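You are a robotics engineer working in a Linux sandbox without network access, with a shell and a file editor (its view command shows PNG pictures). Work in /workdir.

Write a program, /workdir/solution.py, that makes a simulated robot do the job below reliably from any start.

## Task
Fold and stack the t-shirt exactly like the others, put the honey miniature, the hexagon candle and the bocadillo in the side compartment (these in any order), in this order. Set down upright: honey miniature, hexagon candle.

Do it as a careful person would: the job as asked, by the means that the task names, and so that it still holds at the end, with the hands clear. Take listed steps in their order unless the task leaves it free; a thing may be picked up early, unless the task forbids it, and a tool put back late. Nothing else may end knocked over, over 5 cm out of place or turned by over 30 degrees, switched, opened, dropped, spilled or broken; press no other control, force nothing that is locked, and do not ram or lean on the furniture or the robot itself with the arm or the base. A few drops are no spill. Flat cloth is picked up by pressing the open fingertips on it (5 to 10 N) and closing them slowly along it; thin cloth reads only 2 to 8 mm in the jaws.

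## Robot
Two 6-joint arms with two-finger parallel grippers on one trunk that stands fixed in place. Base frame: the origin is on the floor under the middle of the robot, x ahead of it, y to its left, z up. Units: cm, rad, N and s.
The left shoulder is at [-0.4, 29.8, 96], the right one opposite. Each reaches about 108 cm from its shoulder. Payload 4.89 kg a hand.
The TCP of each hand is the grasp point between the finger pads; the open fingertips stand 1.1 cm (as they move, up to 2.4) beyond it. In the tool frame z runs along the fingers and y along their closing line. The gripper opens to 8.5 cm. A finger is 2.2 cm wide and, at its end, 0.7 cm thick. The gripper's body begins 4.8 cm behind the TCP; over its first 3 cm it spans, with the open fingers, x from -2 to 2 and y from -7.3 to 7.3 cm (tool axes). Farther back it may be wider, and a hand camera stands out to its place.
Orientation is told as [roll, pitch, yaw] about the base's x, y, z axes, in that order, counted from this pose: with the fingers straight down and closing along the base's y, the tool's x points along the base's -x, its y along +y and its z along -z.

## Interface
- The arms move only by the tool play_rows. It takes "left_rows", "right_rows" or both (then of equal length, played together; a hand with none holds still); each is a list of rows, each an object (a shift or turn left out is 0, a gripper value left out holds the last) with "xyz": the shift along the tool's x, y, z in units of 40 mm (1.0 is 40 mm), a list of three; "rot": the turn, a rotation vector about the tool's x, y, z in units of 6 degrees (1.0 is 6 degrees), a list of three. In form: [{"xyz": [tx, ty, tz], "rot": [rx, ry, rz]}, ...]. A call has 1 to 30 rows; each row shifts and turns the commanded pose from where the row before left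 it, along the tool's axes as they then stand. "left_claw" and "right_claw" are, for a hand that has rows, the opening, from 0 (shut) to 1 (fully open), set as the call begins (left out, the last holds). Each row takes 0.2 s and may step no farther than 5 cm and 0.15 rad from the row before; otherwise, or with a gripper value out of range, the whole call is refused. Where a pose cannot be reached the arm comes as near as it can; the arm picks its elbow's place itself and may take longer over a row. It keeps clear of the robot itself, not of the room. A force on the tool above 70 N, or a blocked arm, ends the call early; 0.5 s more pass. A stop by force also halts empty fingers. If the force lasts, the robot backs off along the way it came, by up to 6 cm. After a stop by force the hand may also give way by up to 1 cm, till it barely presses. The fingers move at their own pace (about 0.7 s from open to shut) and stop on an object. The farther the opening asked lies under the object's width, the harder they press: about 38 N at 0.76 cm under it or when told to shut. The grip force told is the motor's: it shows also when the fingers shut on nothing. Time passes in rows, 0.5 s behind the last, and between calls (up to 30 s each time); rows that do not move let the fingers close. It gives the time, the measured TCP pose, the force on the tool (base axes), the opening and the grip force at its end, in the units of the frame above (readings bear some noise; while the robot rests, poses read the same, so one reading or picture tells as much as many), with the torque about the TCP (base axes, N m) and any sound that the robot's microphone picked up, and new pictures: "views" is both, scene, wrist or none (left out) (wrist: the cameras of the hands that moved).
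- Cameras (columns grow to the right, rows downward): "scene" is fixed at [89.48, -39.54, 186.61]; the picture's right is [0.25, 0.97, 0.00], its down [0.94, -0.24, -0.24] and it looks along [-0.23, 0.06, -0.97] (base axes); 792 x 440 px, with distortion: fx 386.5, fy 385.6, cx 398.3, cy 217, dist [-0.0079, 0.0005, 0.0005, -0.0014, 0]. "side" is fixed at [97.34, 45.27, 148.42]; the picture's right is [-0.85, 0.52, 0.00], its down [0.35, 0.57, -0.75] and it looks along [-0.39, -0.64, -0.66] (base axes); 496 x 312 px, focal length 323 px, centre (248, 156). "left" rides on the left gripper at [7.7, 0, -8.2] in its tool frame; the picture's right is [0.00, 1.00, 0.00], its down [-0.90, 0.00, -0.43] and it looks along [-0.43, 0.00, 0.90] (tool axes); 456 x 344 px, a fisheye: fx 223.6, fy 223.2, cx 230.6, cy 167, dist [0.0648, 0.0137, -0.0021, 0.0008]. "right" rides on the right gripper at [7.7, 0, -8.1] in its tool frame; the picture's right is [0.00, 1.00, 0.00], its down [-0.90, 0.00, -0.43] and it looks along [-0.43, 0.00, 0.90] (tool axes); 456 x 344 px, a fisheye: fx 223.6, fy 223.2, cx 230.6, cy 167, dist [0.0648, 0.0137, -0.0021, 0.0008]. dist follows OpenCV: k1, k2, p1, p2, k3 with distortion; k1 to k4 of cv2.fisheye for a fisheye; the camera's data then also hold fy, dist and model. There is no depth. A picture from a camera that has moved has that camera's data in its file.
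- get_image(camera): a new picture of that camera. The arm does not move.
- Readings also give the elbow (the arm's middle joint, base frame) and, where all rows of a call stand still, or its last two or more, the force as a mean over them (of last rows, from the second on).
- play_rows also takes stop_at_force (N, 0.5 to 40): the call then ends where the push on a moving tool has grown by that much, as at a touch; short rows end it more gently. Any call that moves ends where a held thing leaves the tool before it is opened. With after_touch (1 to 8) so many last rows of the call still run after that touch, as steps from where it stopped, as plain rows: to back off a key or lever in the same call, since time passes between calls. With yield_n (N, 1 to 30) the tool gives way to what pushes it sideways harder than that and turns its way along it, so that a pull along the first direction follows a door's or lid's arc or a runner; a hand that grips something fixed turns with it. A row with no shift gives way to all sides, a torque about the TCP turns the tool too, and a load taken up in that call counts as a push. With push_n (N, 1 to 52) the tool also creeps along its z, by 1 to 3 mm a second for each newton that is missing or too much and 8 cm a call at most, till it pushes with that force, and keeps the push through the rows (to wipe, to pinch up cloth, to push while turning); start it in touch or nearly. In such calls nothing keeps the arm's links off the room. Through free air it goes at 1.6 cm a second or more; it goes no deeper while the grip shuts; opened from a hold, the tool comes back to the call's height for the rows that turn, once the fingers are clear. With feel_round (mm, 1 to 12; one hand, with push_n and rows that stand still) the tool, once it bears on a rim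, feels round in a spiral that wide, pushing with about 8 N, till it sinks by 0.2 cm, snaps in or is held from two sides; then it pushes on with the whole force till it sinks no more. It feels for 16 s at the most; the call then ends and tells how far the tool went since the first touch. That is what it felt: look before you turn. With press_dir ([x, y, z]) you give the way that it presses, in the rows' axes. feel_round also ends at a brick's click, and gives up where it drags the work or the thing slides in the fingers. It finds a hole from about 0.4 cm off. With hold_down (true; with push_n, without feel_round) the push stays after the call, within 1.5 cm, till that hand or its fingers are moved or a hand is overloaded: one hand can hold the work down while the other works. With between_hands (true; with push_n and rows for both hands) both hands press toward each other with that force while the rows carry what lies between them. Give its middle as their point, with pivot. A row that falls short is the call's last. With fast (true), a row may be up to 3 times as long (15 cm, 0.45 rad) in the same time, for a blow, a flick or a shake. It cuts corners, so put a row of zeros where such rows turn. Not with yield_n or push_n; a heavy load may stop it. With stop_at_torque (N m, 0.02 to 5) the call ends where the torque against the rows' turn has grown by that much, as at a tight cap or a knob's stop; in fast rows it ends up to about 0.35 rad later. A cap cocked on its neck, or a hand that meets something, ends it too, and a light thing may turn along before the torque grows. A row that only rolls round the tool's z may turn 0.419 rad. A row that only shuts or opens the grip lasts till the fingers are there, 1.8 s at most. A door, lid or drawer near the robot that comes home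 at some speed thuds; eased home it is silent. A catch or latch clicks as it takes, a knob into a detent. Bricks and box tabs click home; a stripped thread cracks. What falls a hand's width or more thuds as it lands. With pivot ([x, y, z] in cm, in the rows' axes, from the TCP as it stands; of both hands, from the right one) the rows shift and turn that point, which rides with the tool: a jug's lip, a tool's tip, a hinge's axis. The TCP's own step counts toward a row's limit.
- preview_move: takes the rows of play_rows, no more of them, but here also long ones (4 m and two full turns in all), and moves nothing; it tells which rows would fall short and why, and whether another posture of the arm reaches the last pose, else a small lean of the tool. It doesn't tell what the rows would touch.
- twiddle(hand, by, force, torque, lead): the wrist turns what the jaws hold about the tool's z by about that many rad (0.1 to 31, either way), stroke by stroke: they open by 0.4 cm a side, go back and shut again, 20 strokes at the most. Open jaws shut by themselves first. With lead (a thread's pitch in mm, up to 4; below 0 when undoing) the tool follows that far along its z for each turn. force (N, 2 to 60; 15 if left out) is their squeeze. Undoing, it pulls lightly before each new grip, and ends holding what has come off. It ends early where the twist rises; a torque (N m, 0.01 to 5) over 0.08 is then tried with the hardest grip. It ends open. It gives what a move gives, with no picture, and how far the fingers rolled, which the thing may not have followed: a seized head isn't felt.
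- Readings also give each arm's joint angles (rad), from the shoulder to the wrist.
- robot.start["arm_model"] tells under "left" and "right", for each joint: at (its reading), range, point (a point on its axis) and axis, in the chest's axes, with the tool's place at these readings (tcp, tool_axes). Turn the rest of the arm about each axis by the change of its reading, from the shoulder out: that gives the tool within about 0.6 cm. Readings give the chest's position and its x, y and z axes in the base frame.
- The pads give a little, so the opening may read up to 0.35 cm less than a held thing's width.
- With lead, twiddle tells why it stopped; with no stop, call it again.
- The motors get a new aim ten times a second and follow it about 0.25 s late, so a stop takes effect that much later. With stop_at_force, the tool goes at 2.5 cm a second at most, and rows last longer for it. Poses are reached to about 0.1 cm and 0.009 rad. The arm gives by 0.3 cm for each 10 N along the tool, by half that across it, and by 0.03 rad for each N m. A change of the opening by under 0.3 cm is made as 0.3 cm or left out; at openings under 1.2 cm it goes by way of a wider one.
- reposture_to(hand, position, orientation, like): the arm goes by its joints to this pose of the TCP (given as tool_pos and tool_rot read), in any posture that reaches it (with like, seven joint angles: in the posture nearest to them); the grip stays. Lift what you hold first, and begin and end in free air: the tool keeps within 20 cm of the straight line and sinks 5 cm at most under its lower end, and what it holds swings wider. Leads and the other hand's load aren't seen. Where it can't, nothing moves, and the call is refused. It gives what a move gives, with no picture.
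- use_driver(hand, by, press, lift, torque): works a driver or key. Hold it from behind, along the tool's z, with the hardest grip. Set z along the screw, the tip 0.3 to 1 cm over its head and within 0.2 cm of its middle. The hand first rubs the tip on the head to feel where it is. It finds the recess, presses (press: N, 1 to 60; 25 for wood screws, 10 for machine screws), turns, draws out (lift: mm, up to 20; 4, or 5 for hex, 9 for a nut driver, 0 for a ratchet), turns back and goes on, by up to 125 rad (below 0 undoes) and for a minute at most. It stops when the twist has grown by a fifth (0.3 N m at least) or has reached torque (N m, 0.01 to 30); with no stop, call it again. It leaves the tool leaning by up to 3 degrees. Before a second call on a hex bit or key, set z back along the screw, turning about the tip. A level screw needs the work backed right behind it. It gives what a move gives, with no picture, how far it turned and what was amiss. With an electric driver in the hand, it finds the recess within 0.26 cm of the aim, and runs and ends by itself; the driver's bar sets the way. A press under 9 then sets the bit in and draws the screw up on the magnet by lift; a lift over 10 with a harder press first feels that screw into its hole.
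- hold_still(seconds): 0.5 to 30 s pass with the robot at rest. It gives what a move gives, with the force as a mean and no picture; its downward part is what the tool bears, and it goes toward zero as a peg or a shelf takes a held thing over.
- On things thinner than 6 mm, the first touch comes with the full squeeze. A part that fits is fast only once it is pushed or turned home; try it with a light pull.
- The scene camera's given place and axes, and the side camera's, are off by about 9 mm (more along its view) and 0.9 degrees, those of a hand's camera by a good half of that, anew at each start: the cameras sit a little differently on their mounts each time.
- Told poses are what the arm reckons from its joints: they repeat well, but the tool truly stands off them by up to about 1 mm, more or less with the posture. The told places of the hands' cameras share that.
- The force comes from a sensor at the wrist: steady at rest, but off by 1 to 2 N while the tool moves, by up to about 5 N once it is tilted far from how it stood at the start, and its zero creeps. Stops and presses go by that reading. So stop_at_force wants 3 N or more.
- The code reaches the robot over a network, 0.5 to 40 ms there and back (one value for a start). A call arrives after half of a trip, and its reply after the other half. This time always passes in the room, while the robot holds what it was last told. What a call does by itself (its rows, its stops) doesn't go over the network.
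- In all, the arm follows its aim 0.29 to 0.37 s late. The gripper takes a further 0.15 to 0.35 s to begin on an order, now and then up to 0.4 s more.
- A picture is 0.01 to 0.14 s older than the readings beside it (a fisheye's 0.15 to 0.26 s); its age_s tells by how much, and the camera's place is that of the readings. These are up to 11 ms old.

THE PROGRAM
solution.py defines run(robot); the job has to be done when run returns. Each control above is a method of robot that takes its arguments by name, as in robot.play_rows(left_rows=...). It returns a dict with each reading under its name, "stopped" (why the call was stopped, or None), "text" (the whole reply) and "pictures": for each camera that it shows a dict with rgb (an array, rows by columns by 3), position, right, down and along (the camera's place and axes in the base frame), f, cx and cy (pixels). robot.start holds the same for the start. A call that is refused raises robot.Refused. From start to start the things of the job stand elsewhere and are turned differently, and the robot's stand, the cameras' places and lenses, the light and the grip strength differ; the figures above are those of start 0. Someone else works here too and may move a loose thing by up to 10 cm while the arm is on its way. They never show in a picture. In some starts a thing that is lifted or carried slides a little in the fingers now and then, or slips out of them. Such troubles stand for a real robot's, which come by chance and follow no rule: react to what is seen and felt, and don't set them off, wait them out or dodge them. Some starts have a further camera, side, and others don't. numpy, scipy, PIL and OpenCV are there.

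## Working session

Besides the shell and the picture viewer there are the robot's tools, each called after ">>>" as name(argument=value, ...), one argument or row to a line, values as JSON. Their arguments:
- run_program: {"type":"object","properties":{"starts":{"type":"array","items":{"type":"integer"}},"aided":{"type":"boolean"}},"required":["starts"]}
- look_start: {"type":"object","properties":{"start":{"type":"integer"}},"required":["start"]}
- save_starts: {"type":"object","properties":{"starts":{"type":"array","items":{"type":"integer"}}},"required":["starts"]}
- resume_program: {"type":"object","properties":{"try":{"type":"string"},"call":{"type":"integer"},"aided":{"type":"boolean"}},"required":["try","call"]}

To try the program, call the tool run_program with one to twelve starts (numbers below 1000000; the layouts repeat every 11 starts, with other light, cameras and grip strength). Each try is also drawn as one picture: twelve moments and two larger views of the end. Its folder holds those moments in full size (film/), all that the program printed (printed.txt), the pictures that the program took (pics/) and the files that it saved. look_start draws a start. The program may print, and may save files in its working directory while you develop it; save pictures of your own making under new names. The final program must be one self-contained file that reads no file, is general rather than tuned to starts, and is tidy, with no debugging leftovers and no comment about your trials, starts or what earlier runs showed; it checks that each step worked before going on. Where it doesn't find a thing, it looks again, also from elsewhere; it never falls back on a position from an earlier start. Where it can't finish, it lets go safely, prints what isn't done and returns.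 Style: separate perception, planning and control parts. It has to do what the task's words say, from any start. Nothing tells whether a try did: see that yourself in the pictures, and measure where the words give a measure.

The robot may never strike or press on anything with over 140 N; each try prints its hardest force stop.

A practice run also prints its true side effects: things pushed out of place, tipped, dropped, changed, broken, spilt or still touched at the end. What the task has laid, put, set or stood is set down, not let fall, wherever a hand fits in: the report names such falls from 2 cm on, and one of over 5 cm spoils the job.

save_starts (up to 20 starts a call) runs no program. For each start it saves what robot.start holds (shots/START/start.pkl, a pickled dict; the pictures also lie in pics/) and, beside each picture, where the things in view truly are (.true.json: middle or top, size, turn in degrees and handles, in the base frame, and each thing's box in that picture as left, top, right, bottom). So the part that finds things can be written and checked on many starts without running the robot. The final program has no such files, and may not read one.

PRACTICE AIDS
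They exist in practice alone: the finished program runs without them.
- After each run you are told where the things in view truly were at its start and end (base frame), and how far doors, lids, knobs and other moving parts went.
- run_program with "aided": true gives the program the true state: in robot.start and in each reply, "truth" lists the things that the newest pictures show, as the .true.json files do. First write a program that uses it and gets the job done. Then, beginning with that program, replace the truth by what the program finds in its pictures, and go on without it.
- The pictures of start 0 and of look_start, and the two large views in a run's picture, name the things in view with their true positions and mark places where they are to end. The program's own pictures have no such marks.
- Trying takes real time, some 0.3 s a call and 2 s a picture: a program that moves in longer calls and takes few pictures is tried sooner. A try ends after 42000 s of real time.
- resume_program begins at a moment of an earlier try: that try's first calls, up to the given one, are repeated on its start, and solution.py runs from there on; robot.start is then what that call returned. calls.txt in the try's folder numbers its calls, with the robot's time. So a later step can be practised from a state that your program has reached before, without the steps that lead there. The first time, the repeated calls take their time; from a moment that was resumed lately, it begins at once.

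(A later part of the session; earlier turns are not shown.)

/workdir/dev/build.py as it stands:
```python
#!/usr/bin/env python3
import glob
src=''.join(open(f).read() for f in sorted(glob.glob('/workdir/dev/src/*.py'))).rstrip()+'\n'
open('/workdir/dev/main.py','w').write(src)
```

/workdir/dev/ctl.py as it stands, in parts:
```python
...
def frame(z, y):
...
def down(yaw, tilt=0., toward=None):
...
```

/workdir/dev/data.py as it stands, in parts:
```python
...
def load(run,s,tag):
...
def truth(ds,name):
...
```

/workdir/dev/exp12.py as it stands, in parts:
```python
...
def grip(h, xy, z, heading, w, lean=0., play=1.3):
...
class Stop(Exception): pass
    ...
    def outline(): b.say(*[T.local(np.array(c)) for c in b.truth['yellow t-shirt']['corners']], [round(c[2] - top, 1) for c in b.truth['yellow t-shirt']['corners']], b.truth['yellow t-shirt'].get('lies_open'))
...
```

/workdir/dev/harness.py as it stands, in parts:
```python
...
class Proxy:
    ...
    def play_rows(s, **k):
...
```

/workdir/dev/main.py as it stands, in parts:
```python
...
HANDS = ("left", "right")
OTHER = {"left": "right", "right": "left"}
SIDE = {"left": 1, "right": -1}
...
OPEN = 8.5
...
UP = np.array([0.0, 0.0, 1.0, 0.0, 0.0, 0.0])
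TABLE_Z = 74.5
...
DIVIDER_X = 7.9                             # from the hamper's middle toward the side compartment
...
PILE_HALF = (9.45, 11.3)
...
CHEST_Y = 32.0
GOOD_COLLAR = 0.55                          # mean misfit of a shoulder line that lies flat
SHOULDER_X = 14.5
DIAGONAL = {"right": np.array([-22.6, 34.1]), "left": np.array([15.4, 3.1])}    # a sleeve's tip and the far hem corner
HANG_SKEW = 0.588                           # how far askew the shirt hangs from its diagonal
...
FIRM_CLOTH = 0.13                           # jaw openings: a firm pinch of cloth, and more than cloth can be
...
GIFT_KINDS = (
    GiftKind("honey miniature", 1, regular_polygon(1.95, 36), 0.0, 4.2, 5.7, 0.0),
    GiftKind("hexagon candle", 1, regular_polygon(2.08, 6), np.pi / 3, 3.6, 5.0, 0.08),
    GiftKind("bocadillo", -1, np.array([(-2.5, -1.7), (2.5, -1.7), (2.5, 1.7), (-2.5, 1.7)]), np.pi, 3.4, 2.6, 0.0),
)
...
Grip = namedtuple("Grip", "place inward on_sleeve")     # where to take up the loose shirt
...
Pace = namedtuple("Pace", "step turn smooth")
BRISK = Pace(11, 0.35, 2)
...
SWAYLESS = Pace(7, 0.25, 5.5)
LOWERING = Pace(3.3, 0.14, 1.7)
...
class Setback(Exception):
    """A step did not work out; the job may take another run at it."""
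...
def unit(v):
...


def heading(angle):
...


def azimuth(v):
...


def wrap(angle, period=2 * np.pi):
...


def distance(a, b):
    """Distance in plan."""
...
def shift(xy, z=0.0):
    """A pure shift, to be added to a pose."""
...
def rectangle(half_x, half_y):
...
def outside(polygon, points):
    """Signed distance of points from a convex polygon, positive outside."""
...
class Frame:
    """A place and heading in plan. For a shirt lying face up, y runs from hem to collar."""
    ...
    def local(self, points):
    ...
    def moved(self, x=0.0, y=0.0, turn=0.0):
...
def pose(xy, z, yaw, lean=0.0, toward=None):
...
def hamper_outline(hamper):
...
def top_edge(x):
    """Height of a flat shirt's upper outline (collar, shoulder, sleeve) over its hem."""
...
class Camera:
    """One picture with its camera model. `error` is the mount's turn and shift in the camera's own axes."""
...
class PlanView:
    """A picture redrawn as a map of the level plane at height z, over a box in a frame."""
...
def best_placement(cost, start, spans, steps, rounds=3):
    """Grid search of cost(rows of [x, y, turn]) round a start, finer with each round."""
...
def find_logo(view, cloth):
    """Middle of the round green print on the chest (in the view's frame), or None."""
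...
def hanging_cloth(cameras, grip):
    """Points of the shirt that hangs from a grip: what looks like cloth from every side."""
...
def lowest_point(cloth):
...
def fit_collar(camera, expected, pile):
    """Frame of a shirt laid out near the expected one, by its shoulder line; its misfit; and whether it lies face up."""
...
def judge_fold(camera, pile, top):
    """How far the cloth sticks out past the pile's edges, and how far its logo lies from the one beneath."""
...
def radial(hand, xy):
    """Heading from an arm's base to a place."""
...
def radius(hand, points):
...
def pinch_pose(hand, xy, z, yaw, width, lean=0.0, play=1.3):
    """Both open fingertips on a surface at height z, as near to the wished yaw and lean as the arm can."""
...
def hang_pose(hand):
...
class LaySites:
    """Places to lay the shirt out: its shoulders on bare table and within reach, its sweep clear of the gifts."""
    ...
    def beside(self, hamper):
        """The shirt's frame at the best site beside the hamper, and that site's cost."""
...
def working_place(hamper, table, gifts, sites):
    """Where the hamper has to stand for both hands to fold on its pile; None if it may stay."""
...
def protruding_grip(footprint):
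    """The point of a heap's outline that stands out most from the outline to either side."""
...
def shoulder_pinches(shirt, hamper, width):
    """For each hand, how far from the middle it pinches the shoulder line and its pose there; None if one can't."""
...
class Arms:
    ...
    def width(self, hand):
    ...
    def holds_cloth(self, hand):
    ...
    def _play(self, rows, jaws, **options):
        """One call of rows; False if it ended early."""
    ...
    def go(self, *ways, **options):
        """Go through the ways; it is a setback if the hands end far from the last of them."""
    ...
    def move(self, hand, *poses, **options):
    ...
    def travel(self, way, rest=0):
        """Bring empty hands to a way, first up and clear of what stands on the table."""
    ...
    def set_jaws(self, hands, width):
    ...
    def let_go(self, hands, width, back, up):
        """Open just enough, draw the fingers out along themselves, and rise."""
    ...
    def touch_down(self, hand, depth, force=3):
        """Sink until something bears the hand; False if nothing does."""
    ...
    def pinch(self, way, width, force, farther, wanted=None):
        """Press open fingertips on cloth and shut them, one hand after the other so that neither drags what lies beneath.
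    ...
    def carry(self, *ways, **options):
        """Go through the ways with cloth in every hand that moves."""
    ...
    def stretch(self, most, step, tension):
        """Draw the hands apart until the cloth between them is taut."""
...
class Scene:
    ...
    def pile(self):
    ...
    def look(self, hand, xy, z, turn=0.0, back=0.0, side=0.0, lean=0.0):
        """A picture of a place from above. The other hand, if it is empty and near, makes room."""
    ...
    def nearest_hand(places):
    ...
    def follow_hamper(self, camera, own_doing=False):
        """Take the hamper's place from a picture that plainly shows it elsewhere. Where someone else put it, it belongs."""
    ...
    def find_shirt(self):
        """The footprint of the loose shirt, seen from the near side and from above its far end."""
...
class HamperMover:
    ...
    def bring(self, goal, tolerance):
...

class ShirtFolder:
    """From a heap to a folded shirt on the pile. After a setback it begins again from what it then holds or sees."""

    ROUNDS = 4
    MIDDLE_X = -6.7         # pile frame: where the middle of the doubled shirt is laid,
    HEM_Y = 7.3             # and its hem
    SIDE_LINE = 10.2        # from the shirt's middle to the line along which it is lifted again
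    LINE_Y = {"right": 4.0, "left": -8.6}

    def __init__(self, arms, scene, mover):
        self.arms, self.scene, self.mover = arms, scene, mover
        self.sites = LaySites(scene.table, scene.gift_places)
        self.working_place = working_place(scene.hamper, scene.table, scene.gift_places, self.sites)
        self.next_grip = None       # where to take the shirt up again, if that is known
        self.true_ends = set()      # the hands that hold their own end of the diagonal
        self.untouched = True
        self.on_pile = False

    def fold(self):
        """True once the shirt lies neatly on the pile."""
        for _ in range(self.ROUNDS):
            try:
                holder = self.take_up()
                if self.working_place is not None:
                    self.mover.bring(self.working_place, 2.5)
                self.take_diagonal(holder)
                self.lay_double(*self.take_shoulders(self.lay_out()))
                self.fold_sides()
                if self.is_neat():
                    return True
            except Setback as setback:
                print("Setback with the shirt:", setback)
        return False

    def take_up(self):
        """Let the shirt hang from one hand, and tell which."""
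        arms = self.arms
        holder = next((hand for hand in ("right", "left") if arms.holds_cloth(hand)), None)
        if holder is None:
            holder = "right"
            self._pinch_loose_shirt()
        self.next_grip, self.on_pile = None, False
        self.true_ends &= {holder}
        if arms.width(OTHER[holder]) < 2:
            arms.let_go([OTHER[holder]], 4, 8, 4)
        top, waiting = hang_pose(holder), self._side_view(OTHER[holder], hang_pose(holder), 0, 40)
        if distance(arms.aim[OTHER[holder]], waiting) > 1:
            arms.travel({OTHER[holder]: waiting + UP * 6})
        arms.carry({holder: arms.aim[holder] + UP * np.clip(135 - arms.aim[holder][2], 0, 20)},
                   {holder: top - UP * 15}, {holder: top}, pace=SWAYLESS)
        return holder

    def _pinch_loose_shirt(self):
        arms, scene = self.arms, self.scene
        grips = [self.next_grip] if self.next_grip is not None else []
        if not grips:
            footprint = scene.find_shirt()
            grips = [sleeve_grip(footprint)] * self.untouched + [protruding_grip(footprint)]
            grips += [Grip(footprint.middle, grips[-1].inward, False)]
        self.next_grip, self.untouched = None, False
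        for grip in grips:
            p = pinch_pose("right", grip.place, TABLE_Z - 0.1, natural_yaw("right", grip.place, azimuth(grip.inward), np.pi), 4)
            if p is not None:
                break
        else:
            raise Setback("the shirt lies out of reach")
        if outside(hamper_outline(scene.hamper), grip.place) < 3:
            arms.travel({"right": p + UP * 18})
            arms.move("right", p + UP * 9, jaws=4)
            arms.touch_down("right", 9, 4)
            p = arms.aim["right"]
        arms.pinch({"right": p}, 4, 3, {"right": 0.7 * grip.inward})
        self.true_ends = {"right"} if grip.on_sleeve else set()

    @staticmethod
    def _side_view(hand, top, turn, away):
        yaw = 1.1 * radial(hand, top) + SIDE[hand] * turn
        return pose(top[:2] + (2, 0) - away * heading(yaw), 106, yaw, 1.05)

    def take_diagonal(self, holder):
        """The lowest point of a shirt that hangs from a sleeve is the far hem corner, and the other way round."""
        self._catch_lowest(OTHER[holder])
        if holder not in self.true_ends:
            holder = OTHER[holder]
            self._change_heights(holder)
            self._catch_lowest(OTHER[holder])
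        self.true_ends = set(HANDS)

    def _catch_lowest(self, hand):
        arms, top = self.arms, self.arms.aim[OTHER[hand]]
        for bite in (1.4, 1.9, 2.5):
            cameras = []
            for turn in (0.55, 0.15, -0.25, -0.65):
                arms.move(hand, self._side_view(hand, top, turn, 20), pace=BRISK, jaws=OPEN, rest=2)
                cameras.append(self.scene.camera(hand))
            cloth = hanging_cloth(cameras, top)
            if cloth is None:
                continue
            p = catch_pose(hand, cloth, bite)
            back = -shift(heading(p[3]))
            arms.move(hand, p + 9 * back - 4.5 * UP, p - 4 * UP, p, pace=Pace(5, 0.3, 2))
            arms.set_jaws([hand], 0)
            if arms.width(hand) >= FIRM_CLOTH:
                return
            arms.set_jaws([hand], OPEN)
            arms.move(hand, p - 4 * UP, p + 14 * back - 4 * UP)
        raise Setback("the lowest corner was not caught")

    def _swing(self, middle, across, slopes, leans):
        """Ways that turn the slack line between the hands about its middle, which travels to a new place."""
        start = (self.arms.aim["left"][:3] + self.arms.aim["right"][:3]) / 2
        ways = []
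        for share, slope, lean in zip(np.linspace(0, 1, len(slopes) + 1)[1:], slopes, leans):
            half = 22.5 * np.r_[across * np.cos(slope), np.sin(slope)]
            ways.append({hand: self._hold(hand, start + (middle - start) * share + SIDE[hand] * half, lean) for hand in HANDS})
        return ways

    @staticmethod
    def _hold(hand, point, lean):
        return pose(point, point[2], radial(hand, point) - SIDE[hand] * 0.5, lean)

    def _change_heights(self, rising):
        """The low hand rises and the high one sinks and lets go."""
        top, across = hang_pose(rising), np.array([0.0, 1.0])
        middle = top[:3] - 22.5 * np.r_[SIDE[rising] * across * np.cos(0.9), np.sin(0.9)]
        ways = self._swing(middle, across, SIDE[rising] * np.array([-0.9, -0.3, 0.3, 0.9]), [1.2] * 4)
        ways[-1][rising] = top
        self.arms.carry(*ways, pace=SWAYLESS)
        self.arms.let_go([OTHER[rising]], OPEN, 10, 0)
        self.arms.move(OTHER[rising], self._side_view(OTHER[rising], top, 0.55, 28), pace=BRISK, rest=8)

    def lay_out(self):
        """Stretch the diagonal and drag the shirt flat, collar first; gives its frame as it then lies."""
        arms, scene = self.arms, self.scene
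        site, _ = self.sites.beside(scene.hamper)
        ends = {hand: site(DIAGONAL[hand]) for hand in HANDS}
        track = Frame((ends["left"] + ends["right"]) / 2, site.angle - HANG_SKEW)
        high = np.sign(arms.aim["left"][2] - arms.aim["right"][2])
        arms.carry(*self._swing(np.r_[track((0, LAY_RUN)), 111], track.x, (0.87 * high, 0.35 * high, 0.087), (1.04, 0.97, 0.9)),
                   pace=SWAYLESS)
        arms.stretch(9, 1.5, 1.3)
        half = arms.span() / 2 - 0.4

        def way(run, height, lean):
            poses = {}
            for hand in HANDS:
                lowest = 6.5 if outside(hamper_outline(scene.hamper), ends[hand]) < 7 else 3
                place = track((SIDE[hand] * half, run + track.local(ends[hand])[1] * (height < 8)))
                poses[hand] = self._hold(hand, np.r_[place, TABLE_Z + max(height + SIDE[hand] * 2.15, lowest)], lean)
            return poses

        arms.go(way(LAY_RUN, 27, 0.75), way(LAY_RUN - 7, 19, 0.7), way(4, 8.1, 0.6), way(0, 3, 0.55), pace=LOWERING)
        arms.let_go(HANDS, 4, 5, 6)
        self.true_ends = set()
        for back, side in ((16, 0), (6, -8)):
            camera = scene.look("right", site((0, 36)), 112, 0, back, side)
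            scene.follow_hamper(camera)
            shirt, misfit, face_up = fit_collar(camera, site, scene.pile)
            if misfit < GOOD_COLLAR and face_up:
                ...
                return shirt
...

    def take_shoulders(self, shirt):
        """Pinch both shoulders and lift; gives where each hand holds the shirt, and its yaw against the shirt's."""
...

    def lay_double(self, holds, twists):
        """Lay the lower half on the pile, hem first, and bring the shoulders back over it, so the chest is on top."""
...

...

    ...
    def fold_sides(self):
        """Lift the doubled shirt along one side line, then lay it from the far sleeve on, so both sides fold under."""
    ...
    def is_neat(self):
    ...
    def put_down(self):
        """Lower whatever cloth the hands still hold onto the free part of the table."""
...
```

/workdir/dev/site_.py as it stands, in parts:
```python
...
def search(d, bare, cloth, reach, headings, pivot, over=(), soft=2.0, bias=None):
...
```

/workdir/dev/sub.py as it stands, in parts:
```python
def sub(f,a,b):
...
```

View /workdir/v/a.png

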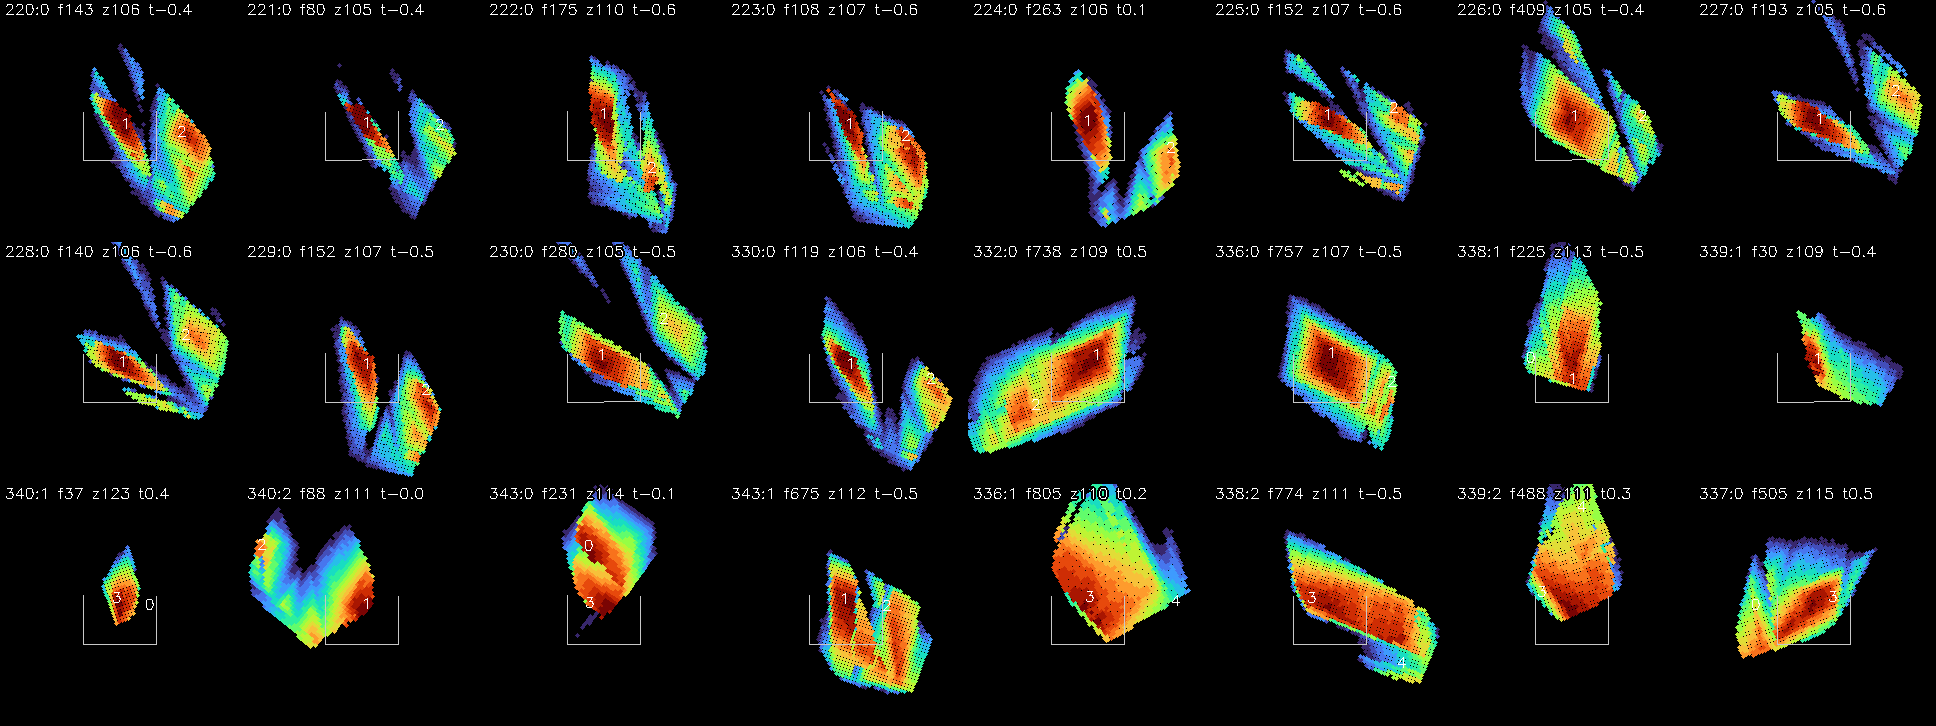

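```bash
cd /workdir/dev; python - <<'E'
import re,glob,numpy as np
num=lambda t: np.array([float(x) for x in re.findall(r'-?\d+\.?\d*',t)])
for f in sorted(glob.glob('/workdir/runs/01[45]_start*/log.txt')):
    ph=None; out=[]
    for l in open(f):
        m=re.search(r'> (lay_out|lay_double|fold_sides)',l)
        if m: ph=m.group(1); out.append('|'+ph[4:7])
        if '  stretch L' in l:
            a=num(l.split('L[')[1].split('R[')[0]); b=num(l.split('R[')[1]); d=a[:3]-b[:3]
            out.append('%.1f'%((b[3:6]-a[3:6])@d/np.linalg.norm(d)/2))
        if ' span ' in l: out.append('='+l.split('span')[1].strip())
        if 'fit_collar' in l: out.append('m'+l.split(')')[1].strip())
    print(f[-11:-8],*out)
E
grep -h "pinch L" ../runs/01[45]_start*/log.txt | wc -l
```

```text
220 |out 2.9 3.2 4.6 =49.5 m0.223 True |dou 1.0 1.8 3.1 =32.0 |_si 2.0 =13.4
221 |out 0.8 1.5 =48.0 m0.275 True |dou -0.2 0.7 =31.0 |_si 1.1 =13.4
222 |out 1.2 1.6 2.6 =49.5 m0.322 True |dou 1.2 2.2 =31.0 |_si 1.9 =13.4
223 |out 2.1 3.0 =48.0 m0.236 True |dou 0.6 1.8 =31.0 |_si 2.3 =13.4
224 |out 1.0 1.8 =48.0 m0.252 True |dou 0.6 1.4 =31.0 |_si 1.1 3.1 =14.2
225 |out 0.7 1.5 =48.0 m0.151 True |dou -0.3 -0.1 0.6 =32.0 |_si 2.5 =13.4
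226 |out 1.9 1.9 2.5 2.8 =51.0 m0.197 True |dou 1.2 1.7 =31.0 |_si 1.6 =13.4
227 |out -0.1 0.3 1.2 =49.5 m0.242 True |dou -0.3 -0.1 -0.1 =32.0 |_si 1.6 =13.4
228 |out 2.2 2.9 2.9 3.7 =51.0 m0.202 True |dou 0.5 =30.0 |_si 0.8 =13.4
229 |out 0.9 1.8 =48.0 m0.229 True |dou 0.5 =30.0 |_si 0.5 =13.4
230 |out 2.1 3.1 3.8 =49.5 m0.194 True |dou 0.2 0.9 1.4 =31.0 |_si 2.7 =13.4
233 |out 4.3 =46.5 m0.478 False m0.454 False
330 |out 2.4 3.2 =48.0 m0.245 True |dou -0.1 0.5 1.1 =31.0 |_si 1.8 4.6 =14.2
331 |out 2.2 2.5 2.6 3.0 =51.0 m0.242 True |dou 1.6 2.0 =31.0 |_si
332 |out 3.0 3.8 4.1 =49.5 m0.54 False m0.526 False
333
334 |out 1.6 2.3 =48.0 m0.191 True |dou 1.4 2.1 =31.0 |_si
335 |out 2.3 3.0 =48.0 m0.206 True |dou -0.4 -0.1 0.9 =32.0 |_si 1.5 =13.4
336 |out 0.3 1.2 =48.0 m0.27 True |dou 0.3 =30.0 |_si 1.9 =13.4
337 |out 3.4 =46.5 m0.761 False m0.724 False
338 |out 1.1 1.3 2.3 =49.5 m0.209 True |dou 0.1 0.4 2.1 =32.0 |_si 1.0 3.0 =14.2 |out 7.9 =46.5 m1.06 False m1.23 False
339 |out 2.0 2.9 =48.0 m0.251 True |dou 1.5 2.7 =31.0 |out 1.4 2.5 =48.0 m0.291 True
340 |out 0.6 1.5 =48.0 m0.225 True |dou -0.1 -0.4 0.9 =32.0 |_si 0.9 =12.7 |out 0.8 1.4 =48.0 m0.363 True
343 |out 3.1 3.8 =48.0 m0.58 False m0.54 False
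83
```

```bash
cd /workdir/dev; cp -r src src_015; cat sub.py; cat > e1.py <<'E'
from sub import sub
# ---- constants
sub('10','GOOD_COLLAR = 0.55 ','GOOD_COLLAR = 0.45 ')
sub('10','THICKEST_CLOTH = 0.88','THICKEST_CLOTH = 1.6')
sub('10','''LAY_RUN = 29.0 ''','''CATCH_Z = 105.5                             # where the hanging shirt's lowest point is seen and caught best
LAY_RUN = 29.0 ''')
# ---- perception
sub('50','''    across, down = np.arange(-16, 16, cell), np.arange(-60, -20, cell)
    points = grip[:3] + np.stack(np.meshgrid(across, across, down, indexing="ij"), -1)
''','''    across, heights = np.arange(-16, 16, cell), np.arange(-10, 30, cell)
    points = np.r_[grip[:2], CATCH_Z] + np.stack(np.meshgrid(across, across, heights, indexing="ij"), -1)
''')
sub('50','''    """Frame of a shirt laid out near the expected one, by its shoulder line; its misfit; and whether it lies face up."""
    view = PlanView(camera, expected.moved(y=42), (-48, 48, -45, 30), TABLE_Z + 0.3, 0.2)''',
'''    """Frame of a shirt laid out near the expected one, by its shoulder line; its misfit; and its logo's place or None."""
    view = PlanView(camera, expected.moved(y=42), (-36, 36, -36, 24), TABLE_Z + 0.3, 0.2)''')
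sub('50','''    if misfit > GOOD_COLLAR:
        best, misfit = best_placement(cost, (0, -12, 0), (34, 26, np.pi), (1.5, 1.5, 0.15), 4)
    shirt = view.frame.moved(*best).moved(y=-42)
    chest = np.linalg.norm(view.frame(view.grid) - shirt((0, CHEST_Y)), axis=-1) < 8
    logo = find_logo(view, cloth & chest & (outside(pile(rectangle(*PILE_HALF)), view.frame(view.grid)) > 0))
    return shirt, misfit, logo is not None and distance(view.frame(logo), shirt((0, CHEST_Y))) < 4
''','''    shirt, places = view.frame.moved(*best).moved(y=-42), view.frame(view.grid)
    chest = np.linalg.norm(places - (shirt if misfit < GOOD_COLLAR else expected)((0, CHEST_Y)), axis=-1) < 10
    logo = find_logo(view, cloth & chest & (outside(pile(rectangle(*PILE_HALF)), places) > 0))
    return shirt, misfit, None if logo is None else view.frame(logo)
''')
# ---- planning
sub('60','''for tilt in np.arange(-0.6, 0.61, 0.1)]''','''for tilt in np.arange(-0.8, 0.81, 0.1)]''')
sub('60','''def hang_pose(hand):
    xy = (68, SIDE[hand] * 20)
    return pose(xy, 155, -SIDE[hand] * 0.3, 1.25, radial(hand, xy))
''','''def hang_pose(hand, length):
    xy = (68, SIDE[hand] * 20)
    return pose(xy, CATCH_Z + length, -SIDE[hand] * 0.3, 1.25, radial(hand, xy))


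def side_view(hand, top, turn, away):
    """A pose from which a hand sees the lower end of the shirt that hangs from `top`."""
    yaw = 1.1 * radial(hand, top) + SIDE[hand] * turn
    return pose(top[:2] + (2, 0) - away * heading(yaw), CATCH_Z + 0.5, yaw, 1.05)


def cloth_hold(hand, point, lean):
    """A pose for holding one end of a line of cloth between the hands."""
    return pose(point, point[2], radial(hand, point) - SIDE[hand] * 0.5, lean)


def swing(aims, middle, across, span, slopes, leans):
    """Ways that turn the slack line between the hands about its middle, which travels to a new place."""
    start, ways = (aims["left"][:3] + aims["right"][:3]) / 2, []
    for share, slope, lean in zip(np.linspace(0, 1, len(slopes) + 1)[1:], slopes, leans):
        half = span / 2 * np.r_[across * np.cos(slope), np.sin(slope)]
        ways.append({hand: cloth_hold(hand, start + (middle - start) * share + SIDE[hand] * half, lean) for hand in HANDS})
    return ways
''')
sub('60','''    outward = heading(azimuth(protruding_grip(footprint).inward) - 0.4)
    tip = footprint.outline[(footprint.outline @ outward).argmax()]
    return Grip(Frame(tip, azimuth(outward))((0.4, -1.1)), -outward, True)
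''','''    across = protruding_grip(footprint).inward
    outward = heading(azimuth(across) - 0.4)
    tip = footprint.outline[(footprint.outline @ outward).argmax()]
    return Grip(Frame(tip, azimuth(outward))((0.2, -1.0)), -across, True)
''')
sub('60','''        for x in SHOULDER_X + np.array([0, -0.5, 0.5, -1, 1, -1.5, 1.5, -2, -2.5, -3]):
            place = shirt((SIDE[hand] * x, top_edge(x) - 1.7 + width / 2))
            if outside(hamper_outline(hamper), place - shirt.y * width / 2) > 2.8 and radius(hand, place) < 103:
''','''        for clearance, x in product((2.8, 1.9), SHOULDER_X + np.array([0, -0.5, 0.5, -1, 1, -1.5, 1.5, -2, 2, -2.5, -3])):
            place = shirt((SIDE[hand] * x, top_edge(x) - 1.7 + width / 2))
            if outside(hamper_outline(hamper), place - shirt.y * width / 2) > clearance:
''')
sub('10','from collections import namedtuple\n','from collections import namedtuple\nfrom itertools import product\n')
# ---- control
sub('70','''        self.reading = self.robot.play_rows(**options)
        complete = not (self.reading["stopped"] or "short by" in self.reading["text"] or "would meet" in self.reading["text"])
''','''        try:
            self.reading = self.robot.play_rows(**options)
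            complete = not (self.reading["stopped"] or any(words in self.reading["text"] for words in ("short by", "would meet")))
        except self.robot.Refused:
            self.reading, complete = self.robot.hold_still(seconds=0.5), False
''')
sub('70','''        self._play({hand: [{}] for hand in hands}, width)
''','''        for _ in range(2):
            if self._play({hand: [{}] for hand in hands}, width):
                break
''')
E
python e1.py; grep -n "stopped" ../runs/015_start33[0-5]/log.txt | head; grep -c . ../runs/015_start330/calls.txt; grep -n "left the tool" ../runs/01[45]*/log.txt | cut -c1-200 | head
```

```text
def sub(f,a,b):
    import glob
    f=glob.glob('/workdir/dev/src/'+f+'*')[0]; s=open(f).read(); assert s.count(a)==1,(f,a,s.count(a)); open(f,'w').write(s.replace(a,b))
../runs/015_start330/log.txt:69:#143 [196s r5199]   !! carry stopped in row 7 (right hand): the held thing left the tool; the commanded pose is now the measured one L[ 34.81  61.84 114.57] F[-0.5 -0.2 -0.2] w8.51 R[51.01 -3.2  83.77] F[-0.1 -0.3  0.2] w3.76
../runs/015_start330/log.txt:70:#143 [196s r5199] < SETBACK _carry stopped in row 7 (right hand): the held thing left the tool; the commanded pose is now the measured one L[ 34.81  61.84 114.57] F[-0.5 -0.2 -0.2] w8.51 R[51.01 -3.2  83.77] F[-0.1 -0.3  0.2] w3.76
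../runs/015_start330/log.txt:76:#160 [216s r5247]   touch touch_down stopped in row 5 (right hand): the force on the tool changed by as much as was asked; the commanded pose now l L[ 34.84  61.86 114.55] F[0.2 0.7 0.5] w8.51 R[63.42 14.64 79.76] F[ 0.9 -0.5  0. ] w4.2
../runs/015_start330/log.txt:82:#171 [232s r5294]   touch touch_down stopped in row 7 (right hand): the force on the tool changed by as much as was asked; the commanded pose now l L[ 34.85  61.83 114.54] F[-0.4  0.1 -0.2] w8.51 R[58.21  8.09 79.09] F[ 0.3 -0.2  0.9] w3.63
../runs/015_start330/log.txt:88:#182 [250s r5335]   touch touch_down stopped in row 7 (right hand): the force on the tool changed by as much as was asked; the commanded pose now l L[ 34.86  61.83 114.54] F[-0.6 -0.5  0.4] w8.51 R[53.12  1.66 78.05] F[0.7 0.1 0.2] w3.41
../runs/015_start334/log.txt:54:#110 [166s r4993]   !! put_down stopped in row 8 (left hand): the held thing left the tool; the commanded pose is now the measured one L[ 60.71  -5.68 112.65] F[ 2.   0.  -0.3] w0.0 R[ 52.18 -17.57  82.17] F[1.2 0.  2.2] w0.48
../runs/015_start335/log.txt:64:#139 [194s r5043]   touch touch_down stopped in row 7 (right hand): the force on the tool changed by as much as was asked; the commanded pose now l L[ 34.98  61.98 114.55] F[ 0.1  0.3 -0.6] w8.51 R[51.15  3.4  77.78] F[0.2 0.2 0.5] w3.4
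../runs/015_start335/log.txt:70:#150 [212s r5085]   touch touch_down stopped in row 7 (right hand): the force on the tool changed by as much as was asked; the commanded pose now l L[ 34.97  61.98 114.55] F[-0.2  0.7 -1.1] w8.51 R[47.06 -3.65 79.07] F[0.2 0.4 1.1] w3.65
../runs/015_start335/log.txt:76:#161 [229s r5129]   touch touch_down stopped in row 8 (right hand): the force on the tool changed by as much as was asked; the commanded pose now l L[ 34.97  61.98 114.55] F[ 0.   0.8 -0.8] w8.51 R[ 42.9  -10.82  79.6 ] F[-0.4  0.6  1. ] w4.12
189
../runs/015_start330/log.txt:69:#143 [196s r5199]   !! carry stopped in row 7 (right hand): the held thing left the tool; the commanded pose is now the measured one L[ 34.81  61.84 114.57] F[-0.5 -0.2
../runs/015_start330/log.txt:70:#143 [196s r5199] < SETBACK _carry stopped in row 7 (right hand): the held thing left the tool; the commanded pose is now the measured one L[ 34.81  61.84 114.57] F[-0.
../runs/015_start334/log.txt:54:#110 [166s r4993]   !! put_down stopped in row 8 (left hand): the held thing left the tool; the commanded pose is now the measured one L[ 60.71  -5.68 112.65] F[ 2.   0
../runs/015_start337/log.txt:39:#89 [127s r2676]   !! pinch stopped in row 1 (right hand): the held thing left the tool; the commanded pose is now the measured one L[ 40.07  38.05 108.4 ] F[1.8 0.2 0.
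```

```bash
cd /workdir/dev; python - <<'E'
s=open('src/85_shirt.py').read()
a=s.index('class ShirtFolder'); b=s.index('    def take_shoulders')
new='''class ShirtFolder:
    """From a heap to a folded shirt on the pile. After a setback it begins again from what it then holds or sees.

    The shirt lies down face up if the right hand has its right sleeve and the left hand its left hem corner.
    """

    ROUNDS = 8
    MIDDLE_X = -6.7         # pile frame: where the middle of the doubled shirt is laid,
    HEM_Y = 8.2             # and its hem
    SIDE_LINE = 10.2        # from the shirt's middle to the line along which it is lifted again
    LINE_Y = {"right": 4.0, "left": -8.3}

    def __init__(self, arms, scene, mover):
        self.arms, self.scene, self.mover = arms, scene, mover
        self.sites = LaySites(scene.table, scene.gift_places)
        self.working_place = working_place(scene.hamper, scene.table, scene.gift_places, self.sites)
        self.next_grip = None       # where to take the shirt up again, if that is known
        self.keeper = "right"       # the hand that keeps hold, should both hold it after a setback
        self.true_ends = set()      # the hands that hold an end of the diagonal
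        self.untouched = True
        self.on_pile = False

    def fold(self):
        """True once the shirt lies neatly on the pile."""
        for _ in range(self.ROUNDS):
            try:
                holder = self.take_up()
                if self.working_place is not None:
                    self.mover.bring(self.working_place, 2.5)
                self.take_diagonal(holder)
                shirt = self.check_lay(self.lay_out())
                self.lay_double(*self.take_shoulders(shirt))
                self.fold_sides()
                self.check_fold()
                return True
            except Setback as setback:
                print("Setback with the shirt:", setback)
        return False

    def take_up(self):
        """Let the shirt hang from one hand, and tell which."""
        arms = self.arms
        holders = [hand for hand in (self.keeper, OTHER[self.keeper]) if arms.holds_cloth(hand)] or [self._pinch_loose_shirt()]
        holder, free = holders[0], OTHER[holders[0]]
        self.next_grip, self.on_pile = None, False
        self.true_ends &= {holder}
        if free in holders and arms.span() > 36:
            self._change_hands(holder)
            return holder
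        top = hang_pose(holder, 49.5 if self.untouched and self.true_ends else 45)
        self.untouched = False
        if arms.width(free) < 2:
            arms.let_go([free], 4, 8, 4)
        arms.travel({free: side_view(free, top, 0, 40) + UP * 6})
        start, reach = arms.aim[holder], radius(holder, arms.aim[holder])
        above = np.r_[start[:2] - max(0, reach - 88) * heading(radial(holder, start)), 133, start[3:]]
        arms.carry(*({holder: p} for p in [start + UP * 12, above] * (start[2] < 120) + [top - UP * 8, top]), pace=SWAYLESS)
        return holder

    def _grips(self):
        """Places at which to try and take up the loose shirt, the best first."""
        if self.next_grip is not None:
            yield self.next_grip
        for choose in [sleeve_grip] * 2 * self.untouched + [protruding_grip, middle_grip]:
            yield choose(self.scene.find_shirt())

    def _pinch_loose_shirt(self):
        """Pinch the shirt wherever it lies, and tell with which hand."""
        arms = self.arms
        for grip in self._grips():
            hand, p = loose_pinch(grip, self.scene.hamper)
            if p is None:
                continue
            try:
                if not grip.on_sleeve:
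                    arms.travel({hand: p + UP * 18})
                    arms.move(hand, p + UP * 10, jaws=4)
                    arms.touch_down(hand, 10, 4)
                    p = arms.aim[hand]
                arms.pinch({hand: p}, 4, 3, {hand: grip.inward * (0.7 if grip.on_sleeve else 1.5)})
            except Setback as setback:
                print("Setback with the shirt:", setback)
                continue
            self.true_ends = {hand} if grip.on_sleeve else set()
            return hand
        self.next_grip = None
        raise Setback("it could not be taken up")

    def take_diagonal(self, holder):
        """The lowest point of a shirt that hangs from a sleeve is the far hem corner, and the other way round."""
        length = self._catch_lowest(OTHER[holder])
        if holder not in self.true_ends or length < 43:
            self._change_hands(OTHER[holder])
            self._catch_lowest(holder)
        self.true_ends = set(HANDS)

    def _catch_lowest(self, hand):
        """Take the lowest point of the hanging shirt; gives how far it hung down."""
        arms, holder = self.arms, OTHER[hand]
        bite, turns = 1.4, [0.55, 0.15, -0.25, -0.65]
        for _ in range(5):
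            top, cameras = arms.aim[holder], []
            for turn in turns:
                arms.move(hand, side_view(hand, top, turn, 20), pace=BRISK, jaws=OPEN, rest=2)
                cameras.append(self.scene.camera(hand))
            turns.reverse()
            cloth = hanging_cloth(cameras, top)
            if cloth is None:
                continue
            lowest = lowest_point(cloth)[2]
            if lowest > CATCH_Z + 4.5:
                arms.carry({holder: top - UP * (lowest - CATCH_Z)}, pace=LOWERING)
                continue
            p = catch_pose(hand, cloth, bite)
            back = -shift(heading(p[3]))
            arms.move(hand, p + 9 * back - 4.5 * UP, p - 4 * UP, p, pace=Pace(5, 0.3, 2))
            arms.set_jaws([hand], 0)
            if arms.width(hand) >= FIRM_CLOTH:
                self.keeper = hand
                return top[2] - lowest
            arms.set_jaws([hand], OPEN)
            arms.move(hand, p - 4 * UP, p + 14 * back - 4 * UP)
            bite += 0.5
        self.put_down()
        raise Setback("the lowest corner was not caught")

    def _change_hands(self, keeper):
        """Of two hands that hold the shirt, one rises with it while the other sinks and lets go."""
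        arms, top, across = self.arms, hang_pose(keeper, 45), np.array([0.0, 1.0])
        span, steep = min(arms.span(), 45), SIDE[keeper] * 0.9
        slope = np.arcsin((arms.aim["left"][2] - arms.aim["right"][2]) / arms.span())
        middle = top[:3] - SIDE[keeper] * span / 2 * np.r_[across * np.cos(steep), np.sin(steep)]
        ways = swing(arms.aim, middle, across, span, np.linspace(slope, steep, 5)[1:], [1.2] * 4)
        ways[-1][keeper] = top
        arms.carry(*ways, pace=SWAYLESS)
        arms.let_go([OTHER[keeper]], OPEN, 10, 0)
        arms.move(OTHER[keeper], side_view(OTHER[keeper], top, 0.55, 28), pace=BRISK, rest=8)

    def lay_out(self):
        """Stretch the diagonal and drag the shirt flat, collar first; gives the frame in which it should then lie."""
        arms, scene = self.arms, self.scene
        site, _ = self.sites.beside(scene.hamper)
        ends = {hand: site(DIAGONAL[hand]) for hand in HANDS}
        track = Frame((ends["left"] + ends["right"]) / 2, site.angle - HANG_SKEW)
        high = np.sign(arms.aim["left"][2] - arms.aim["right"][2])
        arms.carry(*swing(arms.aim, np.r_[track((0, LAY_RUN)), 111], track.x, 45, (0.87 * high, 0.35 * high, 0.087),
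                          (1.04, 0.97, 0.9)), pace=SWAYLESS)
        arms.stretch(9, 1.5, 1.3)
        if arms.span() < 47:
            raise Setback("the hands do not hold the ends of its diagonal")
        half = arms.span() / 2 - 0.4

        def way(run, height, lean):
            poses = {}
            for hand in HANDS:
                lowest = 6.5 if outside(hamper_outline(scene.hamper), ends[hand]) < 7 else 3
                place = track((SIDE[hand] * half, run + track.local(ends[hand])[1] * (height < 8)))
                poses[hand] = cloth_hold(hand, np.r_[place, TABLE_Z + max(height + SIDE[hand] * 2.15, lowest)], lean)
            return poses

        arms.carry(way(LAY_RUN, 27, 0.75), way(LAY_RUN - 7, 19, 0.7), way(4, 8.1, 0.6), way(0, 3, 0.55), pace=LOWERING)
        arms.let_go(["right"], 4, 5, 6)
        return site

    def check_lay(self, site):
        """The shirt's frame, if it lies face up with its shoulders fit for a pinch. If only they are amiss, the hem stays held."""
        arms, scene = self.arms, self.scene
        for back, side in ((16, 0), (6, -8)):
            camera = scene.look("right", site((0, 36)), 112, 0, back, side)
            scene.follow_hamper(camera)
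            shirt, misfit, face_up = fit_collar(camera, site, scene.pile)
            if misfit < GOOD_COLLAR and face_up:
                break
        if face_up and (misfit >= GOOD_COLLAR or shoulder_pinches(shirt, scene.hamper) is None):
            raise Setback("its shoulders cannot be pinched as they lie")
        corner, self.true_ends = arms.aim["left"][:2], set()
        arms.let_go(["left"], 4, 5, 6)
        if misfit < GOOD_COLLAR:
            x = -SHOULDER_X if face_up else SHOULDER_X
            self.next_grip = Grip(shirt((x, top_edge(x) - 1.5)), -shirt.y, False)
        else:
            inward = unit(site(DIAGONAL["right"]) - corner)
            self.next_grip = Grip(corner + 4 * inward, inward, False)
        if not face_up:
            raise Setback("it does not lie face up")
        return shirt

'''
s=s[:a]+new+s[b:]
open('src/85_shirt.py','w').write(s)
E
cat > e2.py <<'E'
from sub import sub
sub('85','''        arms, width = self.arms, 3.0
        pinches = shoulder_pinches(shirt, self.scene.hamper, width)
        if pinches is None:
            raise Setback("its shoulders are out of reach")
        arms.pinch({hand: p for hand, (_, p) in pinches.items()}, width, 4, dict.fromkeys(HANDS, -0.4 * shirt.y))
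        self.next_grip = None
''','''        arms, pinches = self.arms, shoulder_pinches(shirt, self.scene.hamper)
        arms.pinch({hand: p for hand, (_, p) in pinches.items()}, SHOULDER_JAWS, 4, dict.fromkeys(HANDS, -0.4 * shirt.y))
        self.next_grip, self.keeper = None, "right"
''')
sub('85','''        self.next_grip = Grip(pile((self.MIDDLE_X - 1, 8.5)), -pile.y, False)
''','''        self.next_grip = Grip(pile((self.MIDDLE_X - 5, 10.5)), -pile.y, False)
''')
sub('85','''        self.next_grip = None
        ys = {hand: pile.local(arms.aim[hand])[1] - middle[1] + 0.7 for hand in HANDS}

        def way(x, z, lean=0.0):
            return {hand: np.r_[pile((x, ys[hand])), top + z, p[3], p[4:] * (1 - lean / 2) - pile.x * lean]
                    for hand, p in pinches.items()}
''','''        self.next_grip, self.keeper = None, "left"
        ys = {hand: pile.local(arms.aim[hand])[1] - middle[1] + 1.2 for hand in HANDS}

        def way(x, z, lean=0.0):
            askew = min(z / 20, 1) * 0.8        # the sleeve's weight swings the hanging cloth toward the hem
            return {hand: np.r_[pile((x, ys[hand] + askew)), top + z, p[3], p[4:] * (1 - lean / 2) - pile.x * lean]
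                    for hand, p in pinches.items()}
''')
sub('85','Grip(pile((-5, 9.5)), -pile.y, False), True','Grip(pile((-5, 11.2)), -pile.y, False), True')
sub('85','''    def is_neat(self):
        scene = self.scene
        overhang, offset = judge_fold(scene.look("right", scene.pile.origin, 112, back=14), scene.pile, scene.pile_z)
        return overhang < 2.3 and offset < 2.3
''','''    def check_fold(self):
        scene = self.scene
        for back, side in ((14, 0), (4, 6)):
            overhang, offset = judge_fold(scene.look("right", scene.pile.origin, 112, 0, back, side), scene.pile, scene.pile_z)
            if overhang < 2.5 and offset < 2.5:
                return
        raise Setback("the fold is not neat")
''')
sub('50','by its shoulder line; its misfit; and its logo\'s place or None."""','by its shoulder line; its misfit; and whether it lies face up."""')
sub('50','''    chest = np.linalg.norm(places - (shirt if misfit < GOOD_COLLAR else expected)((0, CHEST_Y)), axis=-1) < 10
    logo = find_logo(view, cloth & chest & (outside(pile(rectangle(*PILE_HALF)), places) > 0))
    return shirt, misfit, None if logo is None else view.frame(logo)
''','''    chest = (shirt if misfit < GOOD_COLLAR else expected)((0, CHEST_Y))
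    near = (np.linalg.norm(places - chest, axis=-1) < 11) & (outside(pile(rectangle(*PILE_HALF)), places) > 0)
    logo = find_logo(view, cloth & near)
    return shirt, misfit, logo is not None and distance(view.frame(logo), chest) < 7
''')
sub('60','''def shoulder_pinches(shirt, hamper, width):''','''def shoulder_pinches(shirt, hamper, width=SHOULDER_JAWS):''')
sub('10','SHOULDER_X = 14.5\n','SHOULDER_X = 14.5\nSHOULDER_JAWS = 3.0\n')
sub('60','''def catch_pose(''','''def middle_grip(footprint):
    return Grip(footprint.middle, protruding_grip(footprint).inward, False)


def loose_pinch(grip, hamper):
    """The hand and the pose for a grip; none if it is out of reach or a wall of the hamper could get between the jaws."""
    gap = outside(hamper_outline(hamper), grip.place)
    if gap > 3.2 or gap < -2.2 and hamper.local(grip.place)[0] < DIVIDER_X - 3:
        for hand in ("right", "left"):
            p = pinch_pose(hand, grip.place, TABLE_Z - 0.1, azimuth(-grip.inward), 4)
            if p is not None:
                return hand, p
    return None, None


def catch_pose(''')
sub('80','''                views = [self.look("right", rough, 108, back=16)]
                beyond = rough + 8 * heading(radial("right", rough))
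                views += [self.look("right", beyond, 95, -2.75, 8, 0, -0.45)]
''','''                hand = "right" if radius("right", rough) < 110 else self.nearest_hand([rough])
                beyond = rough + 8 * heading(radial(hand, rough))
                views = [self.look(hand, rough, 108, back=16), self.look(hand, beyond, 95, -2.75, 8, 0, -0.45)]
''')
E
python e2.py; python build.py; cat dry.py; cat > t38.py <<'E'
from main import *; from data import *
for run in ('014','015'):
  for dd in sorted(glob.glob(f'/workdir/runs/{run}_start*')):
    s=dd.split('start')[-1]; allp=load(run,s,'.*'); d0=next(d for d in allp if 'table' in d and d['table'] is not None)
    gifts=[truth(allp,k.name)['centre'][:2] for k in GIFT_KINDS]; sites=LaySites(d0['table'],gifts); out=[]
    for d in load(run,s,'lay_out_right'):
        pile=Frame(*d['pile']); hamper=pile.moved(4.7); site,c=sites.beside(hamper); sh,m,up=fit_collar(Camera(d['pic'],d['error']),site,pile); sp=shoulder_pinches(sh,hamper)
        out.append('[%.0fs m%.2f %s chest %s turn %.0f %s]'%(d['state']['clock'],m,up,site.local(sh((0,41))).round(0)-(0,41),np.degrees(wrap(sh.angle-site.angle)),sp and [(x,round(np.linalg.norm(p[4:]),1)) for x,p in sp.values()]))
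    print(s,*out)
E
python t38.py | sed 's/np.float64//g'
```

```text
"""kinematic dry run of main.py with stubbed perception"""
import sys, os, pickle, numpy as np, importlib, harness, fake, tweak
from data import S13
W=pickle.load(open('world13.pkl','rb')); os.makedirs('/tmp/dry',exist_ok=True); os.chdir('/tmp/dry')
import main as M
for s in [int(a) for a in sys.argv[2:]] or S13[:11]:
    importlib.reload(M); mode=sys.argv[1]; w=W[s]; T=M.Frame(*w['pile']); r=fake.Fake(s%11); open('log.txt','w').close(); G=[g for g in w['gifts']]
    from data import load, truth
    t=truth(load('013',s,'heap.*'),'yellow t-shirt'); k=np.array(t['own_corners']); old=r.play_rows; st={'n':0,'gifts':[M.Spot(1,G[0]),M.Spot(1,G[1]),M.Spot(-1,G[2])],'face':mode=='down'}
    def play(**kw):
        out=old(**kw)
        for h in M.HANDS:
            c=kw.get(h+'_claw')
            if c==0: r.st[h+'_width']=.5
            if c is not None: r.st[h+'_grip_force']=20
        return r.reply()
    r.play_rows=play; r.get_image=lambda camera: dict(pictures=r.start['pictures'])
    M.spot_pile=lambda c:T.origin; M.calibrate=lambda p,n,s:(np.zeros(6),n); M.fit_pile=lambda c,l:(T,.3); M.fit_hamper=lambda c,g,*a:(g[0],.08); M.find_table=lambda c,i:w['table']
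    M.spot_gifts=lambda *a:list(st['gifts']); M.spot_loose_cloth=lambda *a:np.array(t['centre'][:2]); M.cloth_footprint=lambda *a:M.Footprint(np.array(t['centre'][:2]),k[2:,:2])
    M.sleeve_grip=lambda f:M.Grip(k[3,:2],-M.heading(M.azimuth(f.middle-k[2,:2])-.4),True)
    M.hanging_cloth=lambda c,top:top[:3]+np.array([(2,0,-51),(2,1,-50),(2,5,-49.)]); 
    def collar(c,site,pile):
        st['n']+=1; return site,.2,not(st['face'] and st['n']<3)
    M.fit_collar=collar; M.logo_point=lambda c,n,z:np.r_[n,z]; M.judge_fold=lambda *a:(1.,1.); M.fit_gift=lambda c,sg,n,f:M.Gift(M.GIFT_KINDS[0 if sg>0 else 2],n,.3,.8)
    p=harness.Proxy(r,M); p.save=False; harness.instrument(M,p); M.run(p); print('layout',s%11,'clock',round(r.st['clock']),'calls',p.calls); os.system(f'cp log.txt log{s%11}.txt')
220 [106s m0.23 True chest [-1. -1.] turn -10 [((14.5), (0.2)), ((14.5), (0.1))]]
221 [108s m0.26 True chest [ 1. -3.] turn -1 [((14.5), (0.2)), ((14.5), (0.1))]]
222 [138s m0.32 True chest [-2. -3.] turn -4 [((14.5), (0.1)), ((14.5), (0.2))]]
223 [110s m0.24 True chest [ 1. -2.] turn -2 [((14.5), (0.2)), ((14.5), (0.1))]]
224 [106s m0.33 True chest [ 9. -3.] turn -30 [((13.0), (0.1)), ((14.5), (0.1))]]
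225 [111s m0.17 True chest [-1.  0.] turn -5 [((14.5), (0.3)), ((14.5), (0.1))]]
226 [112s m0.21 True chest [-0. -2.] turn 2 [((14.5), (0.2)), ((14.5), (0.1))]]
227 [111s m0.24 True chest [-1. -2.] turn -3 [((14.5), (0.1)), ((14.5), (0.1))]]
228 [110s m0.20 True chest [-2.  0.] turn -6 [((14.5), (0.2)), ((14.5), (0.1))]]
229 [105s m0.23 True chest [ 1. -1.] turn -3 [((14.5), (0.3)), ((14.5), (0.1))]]
230 [112s m0.20 True chest [-2. -2.] turn 4 [((14.5), (0.1)), ((13.5), (0.1))]]
233 [140s m0.66 False chest [11. -3.] turn -29 None] [143s m0.64 False chest [11. -3.] turn -29 None]
330 [106s m0.24 True chest [ 0. -3.] turn -4 [((13.5), (0.2)), ((14.5), (0.1))]]
331 [114s m0.22 True chest [-1. -1.] turn -1 [((14.5), (0.3)), ((14.5), (0.1))]]
332 [144s m0.55 True chest [ 7. -4.] turn -14 None] [147s m0.53 True chest [ 7. -4.] turn -9 None]
333
334 [112s m0.19 True chest [ 1. -2.] turn -3 [((14.5), (0.2)), ((14.5), (0.1))]]
335 [110s m0.21 True chest [-0. -1.] turn -3 [((14.5), (0.3)), ((14.5), (0.1))]]
336 [130s m0.25 True chest [-3. -2.] turn 7 [((14.5), (0.3)), ((14.5), (0.1))]]
337 [107s m0.75 False chest [-12. -10.] turn 23 None] [111s m0.78 False chest [ 8. -8.] turn -32 None]
338 [115s m0.21 True chest [-1. -1.] turn -5 [((14.5), (0.2)), ((14.5), (0.1))]] [255s m1.06 False chest [-10.  -9.] turn -35 [((14.5), (0.8)), ((14.5), (0.1))]] [257s m1.16 False chest [-10.  -8.] turn -36 [((15.0), (0.9)), ((14.5), (0.1))]]
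339 [103s m0.25 True chest [-1. -1.] turn -6 [((14.5), (0.4)), ((14.5), (0.1))]] [182s m0.29 True chest [-6. -5.] turn 6 [((14.5), (0.7)), ((14.5), (0.5))]]
340 [109s m0.22 True chest [-2. -2.] turn -1 [((14.5), (0.1)), ((14.5), (0.1))]] [229s m0.36 True chest [-2. -4.] turn 6 [((14.5), (0.1)), ((12.0), (0.1))]]
343 [186s m0.77 False chest [ 5. -9.] turn -43 None] [189s m0.81 False chest [ 5. -9.] turn -42 None]
```

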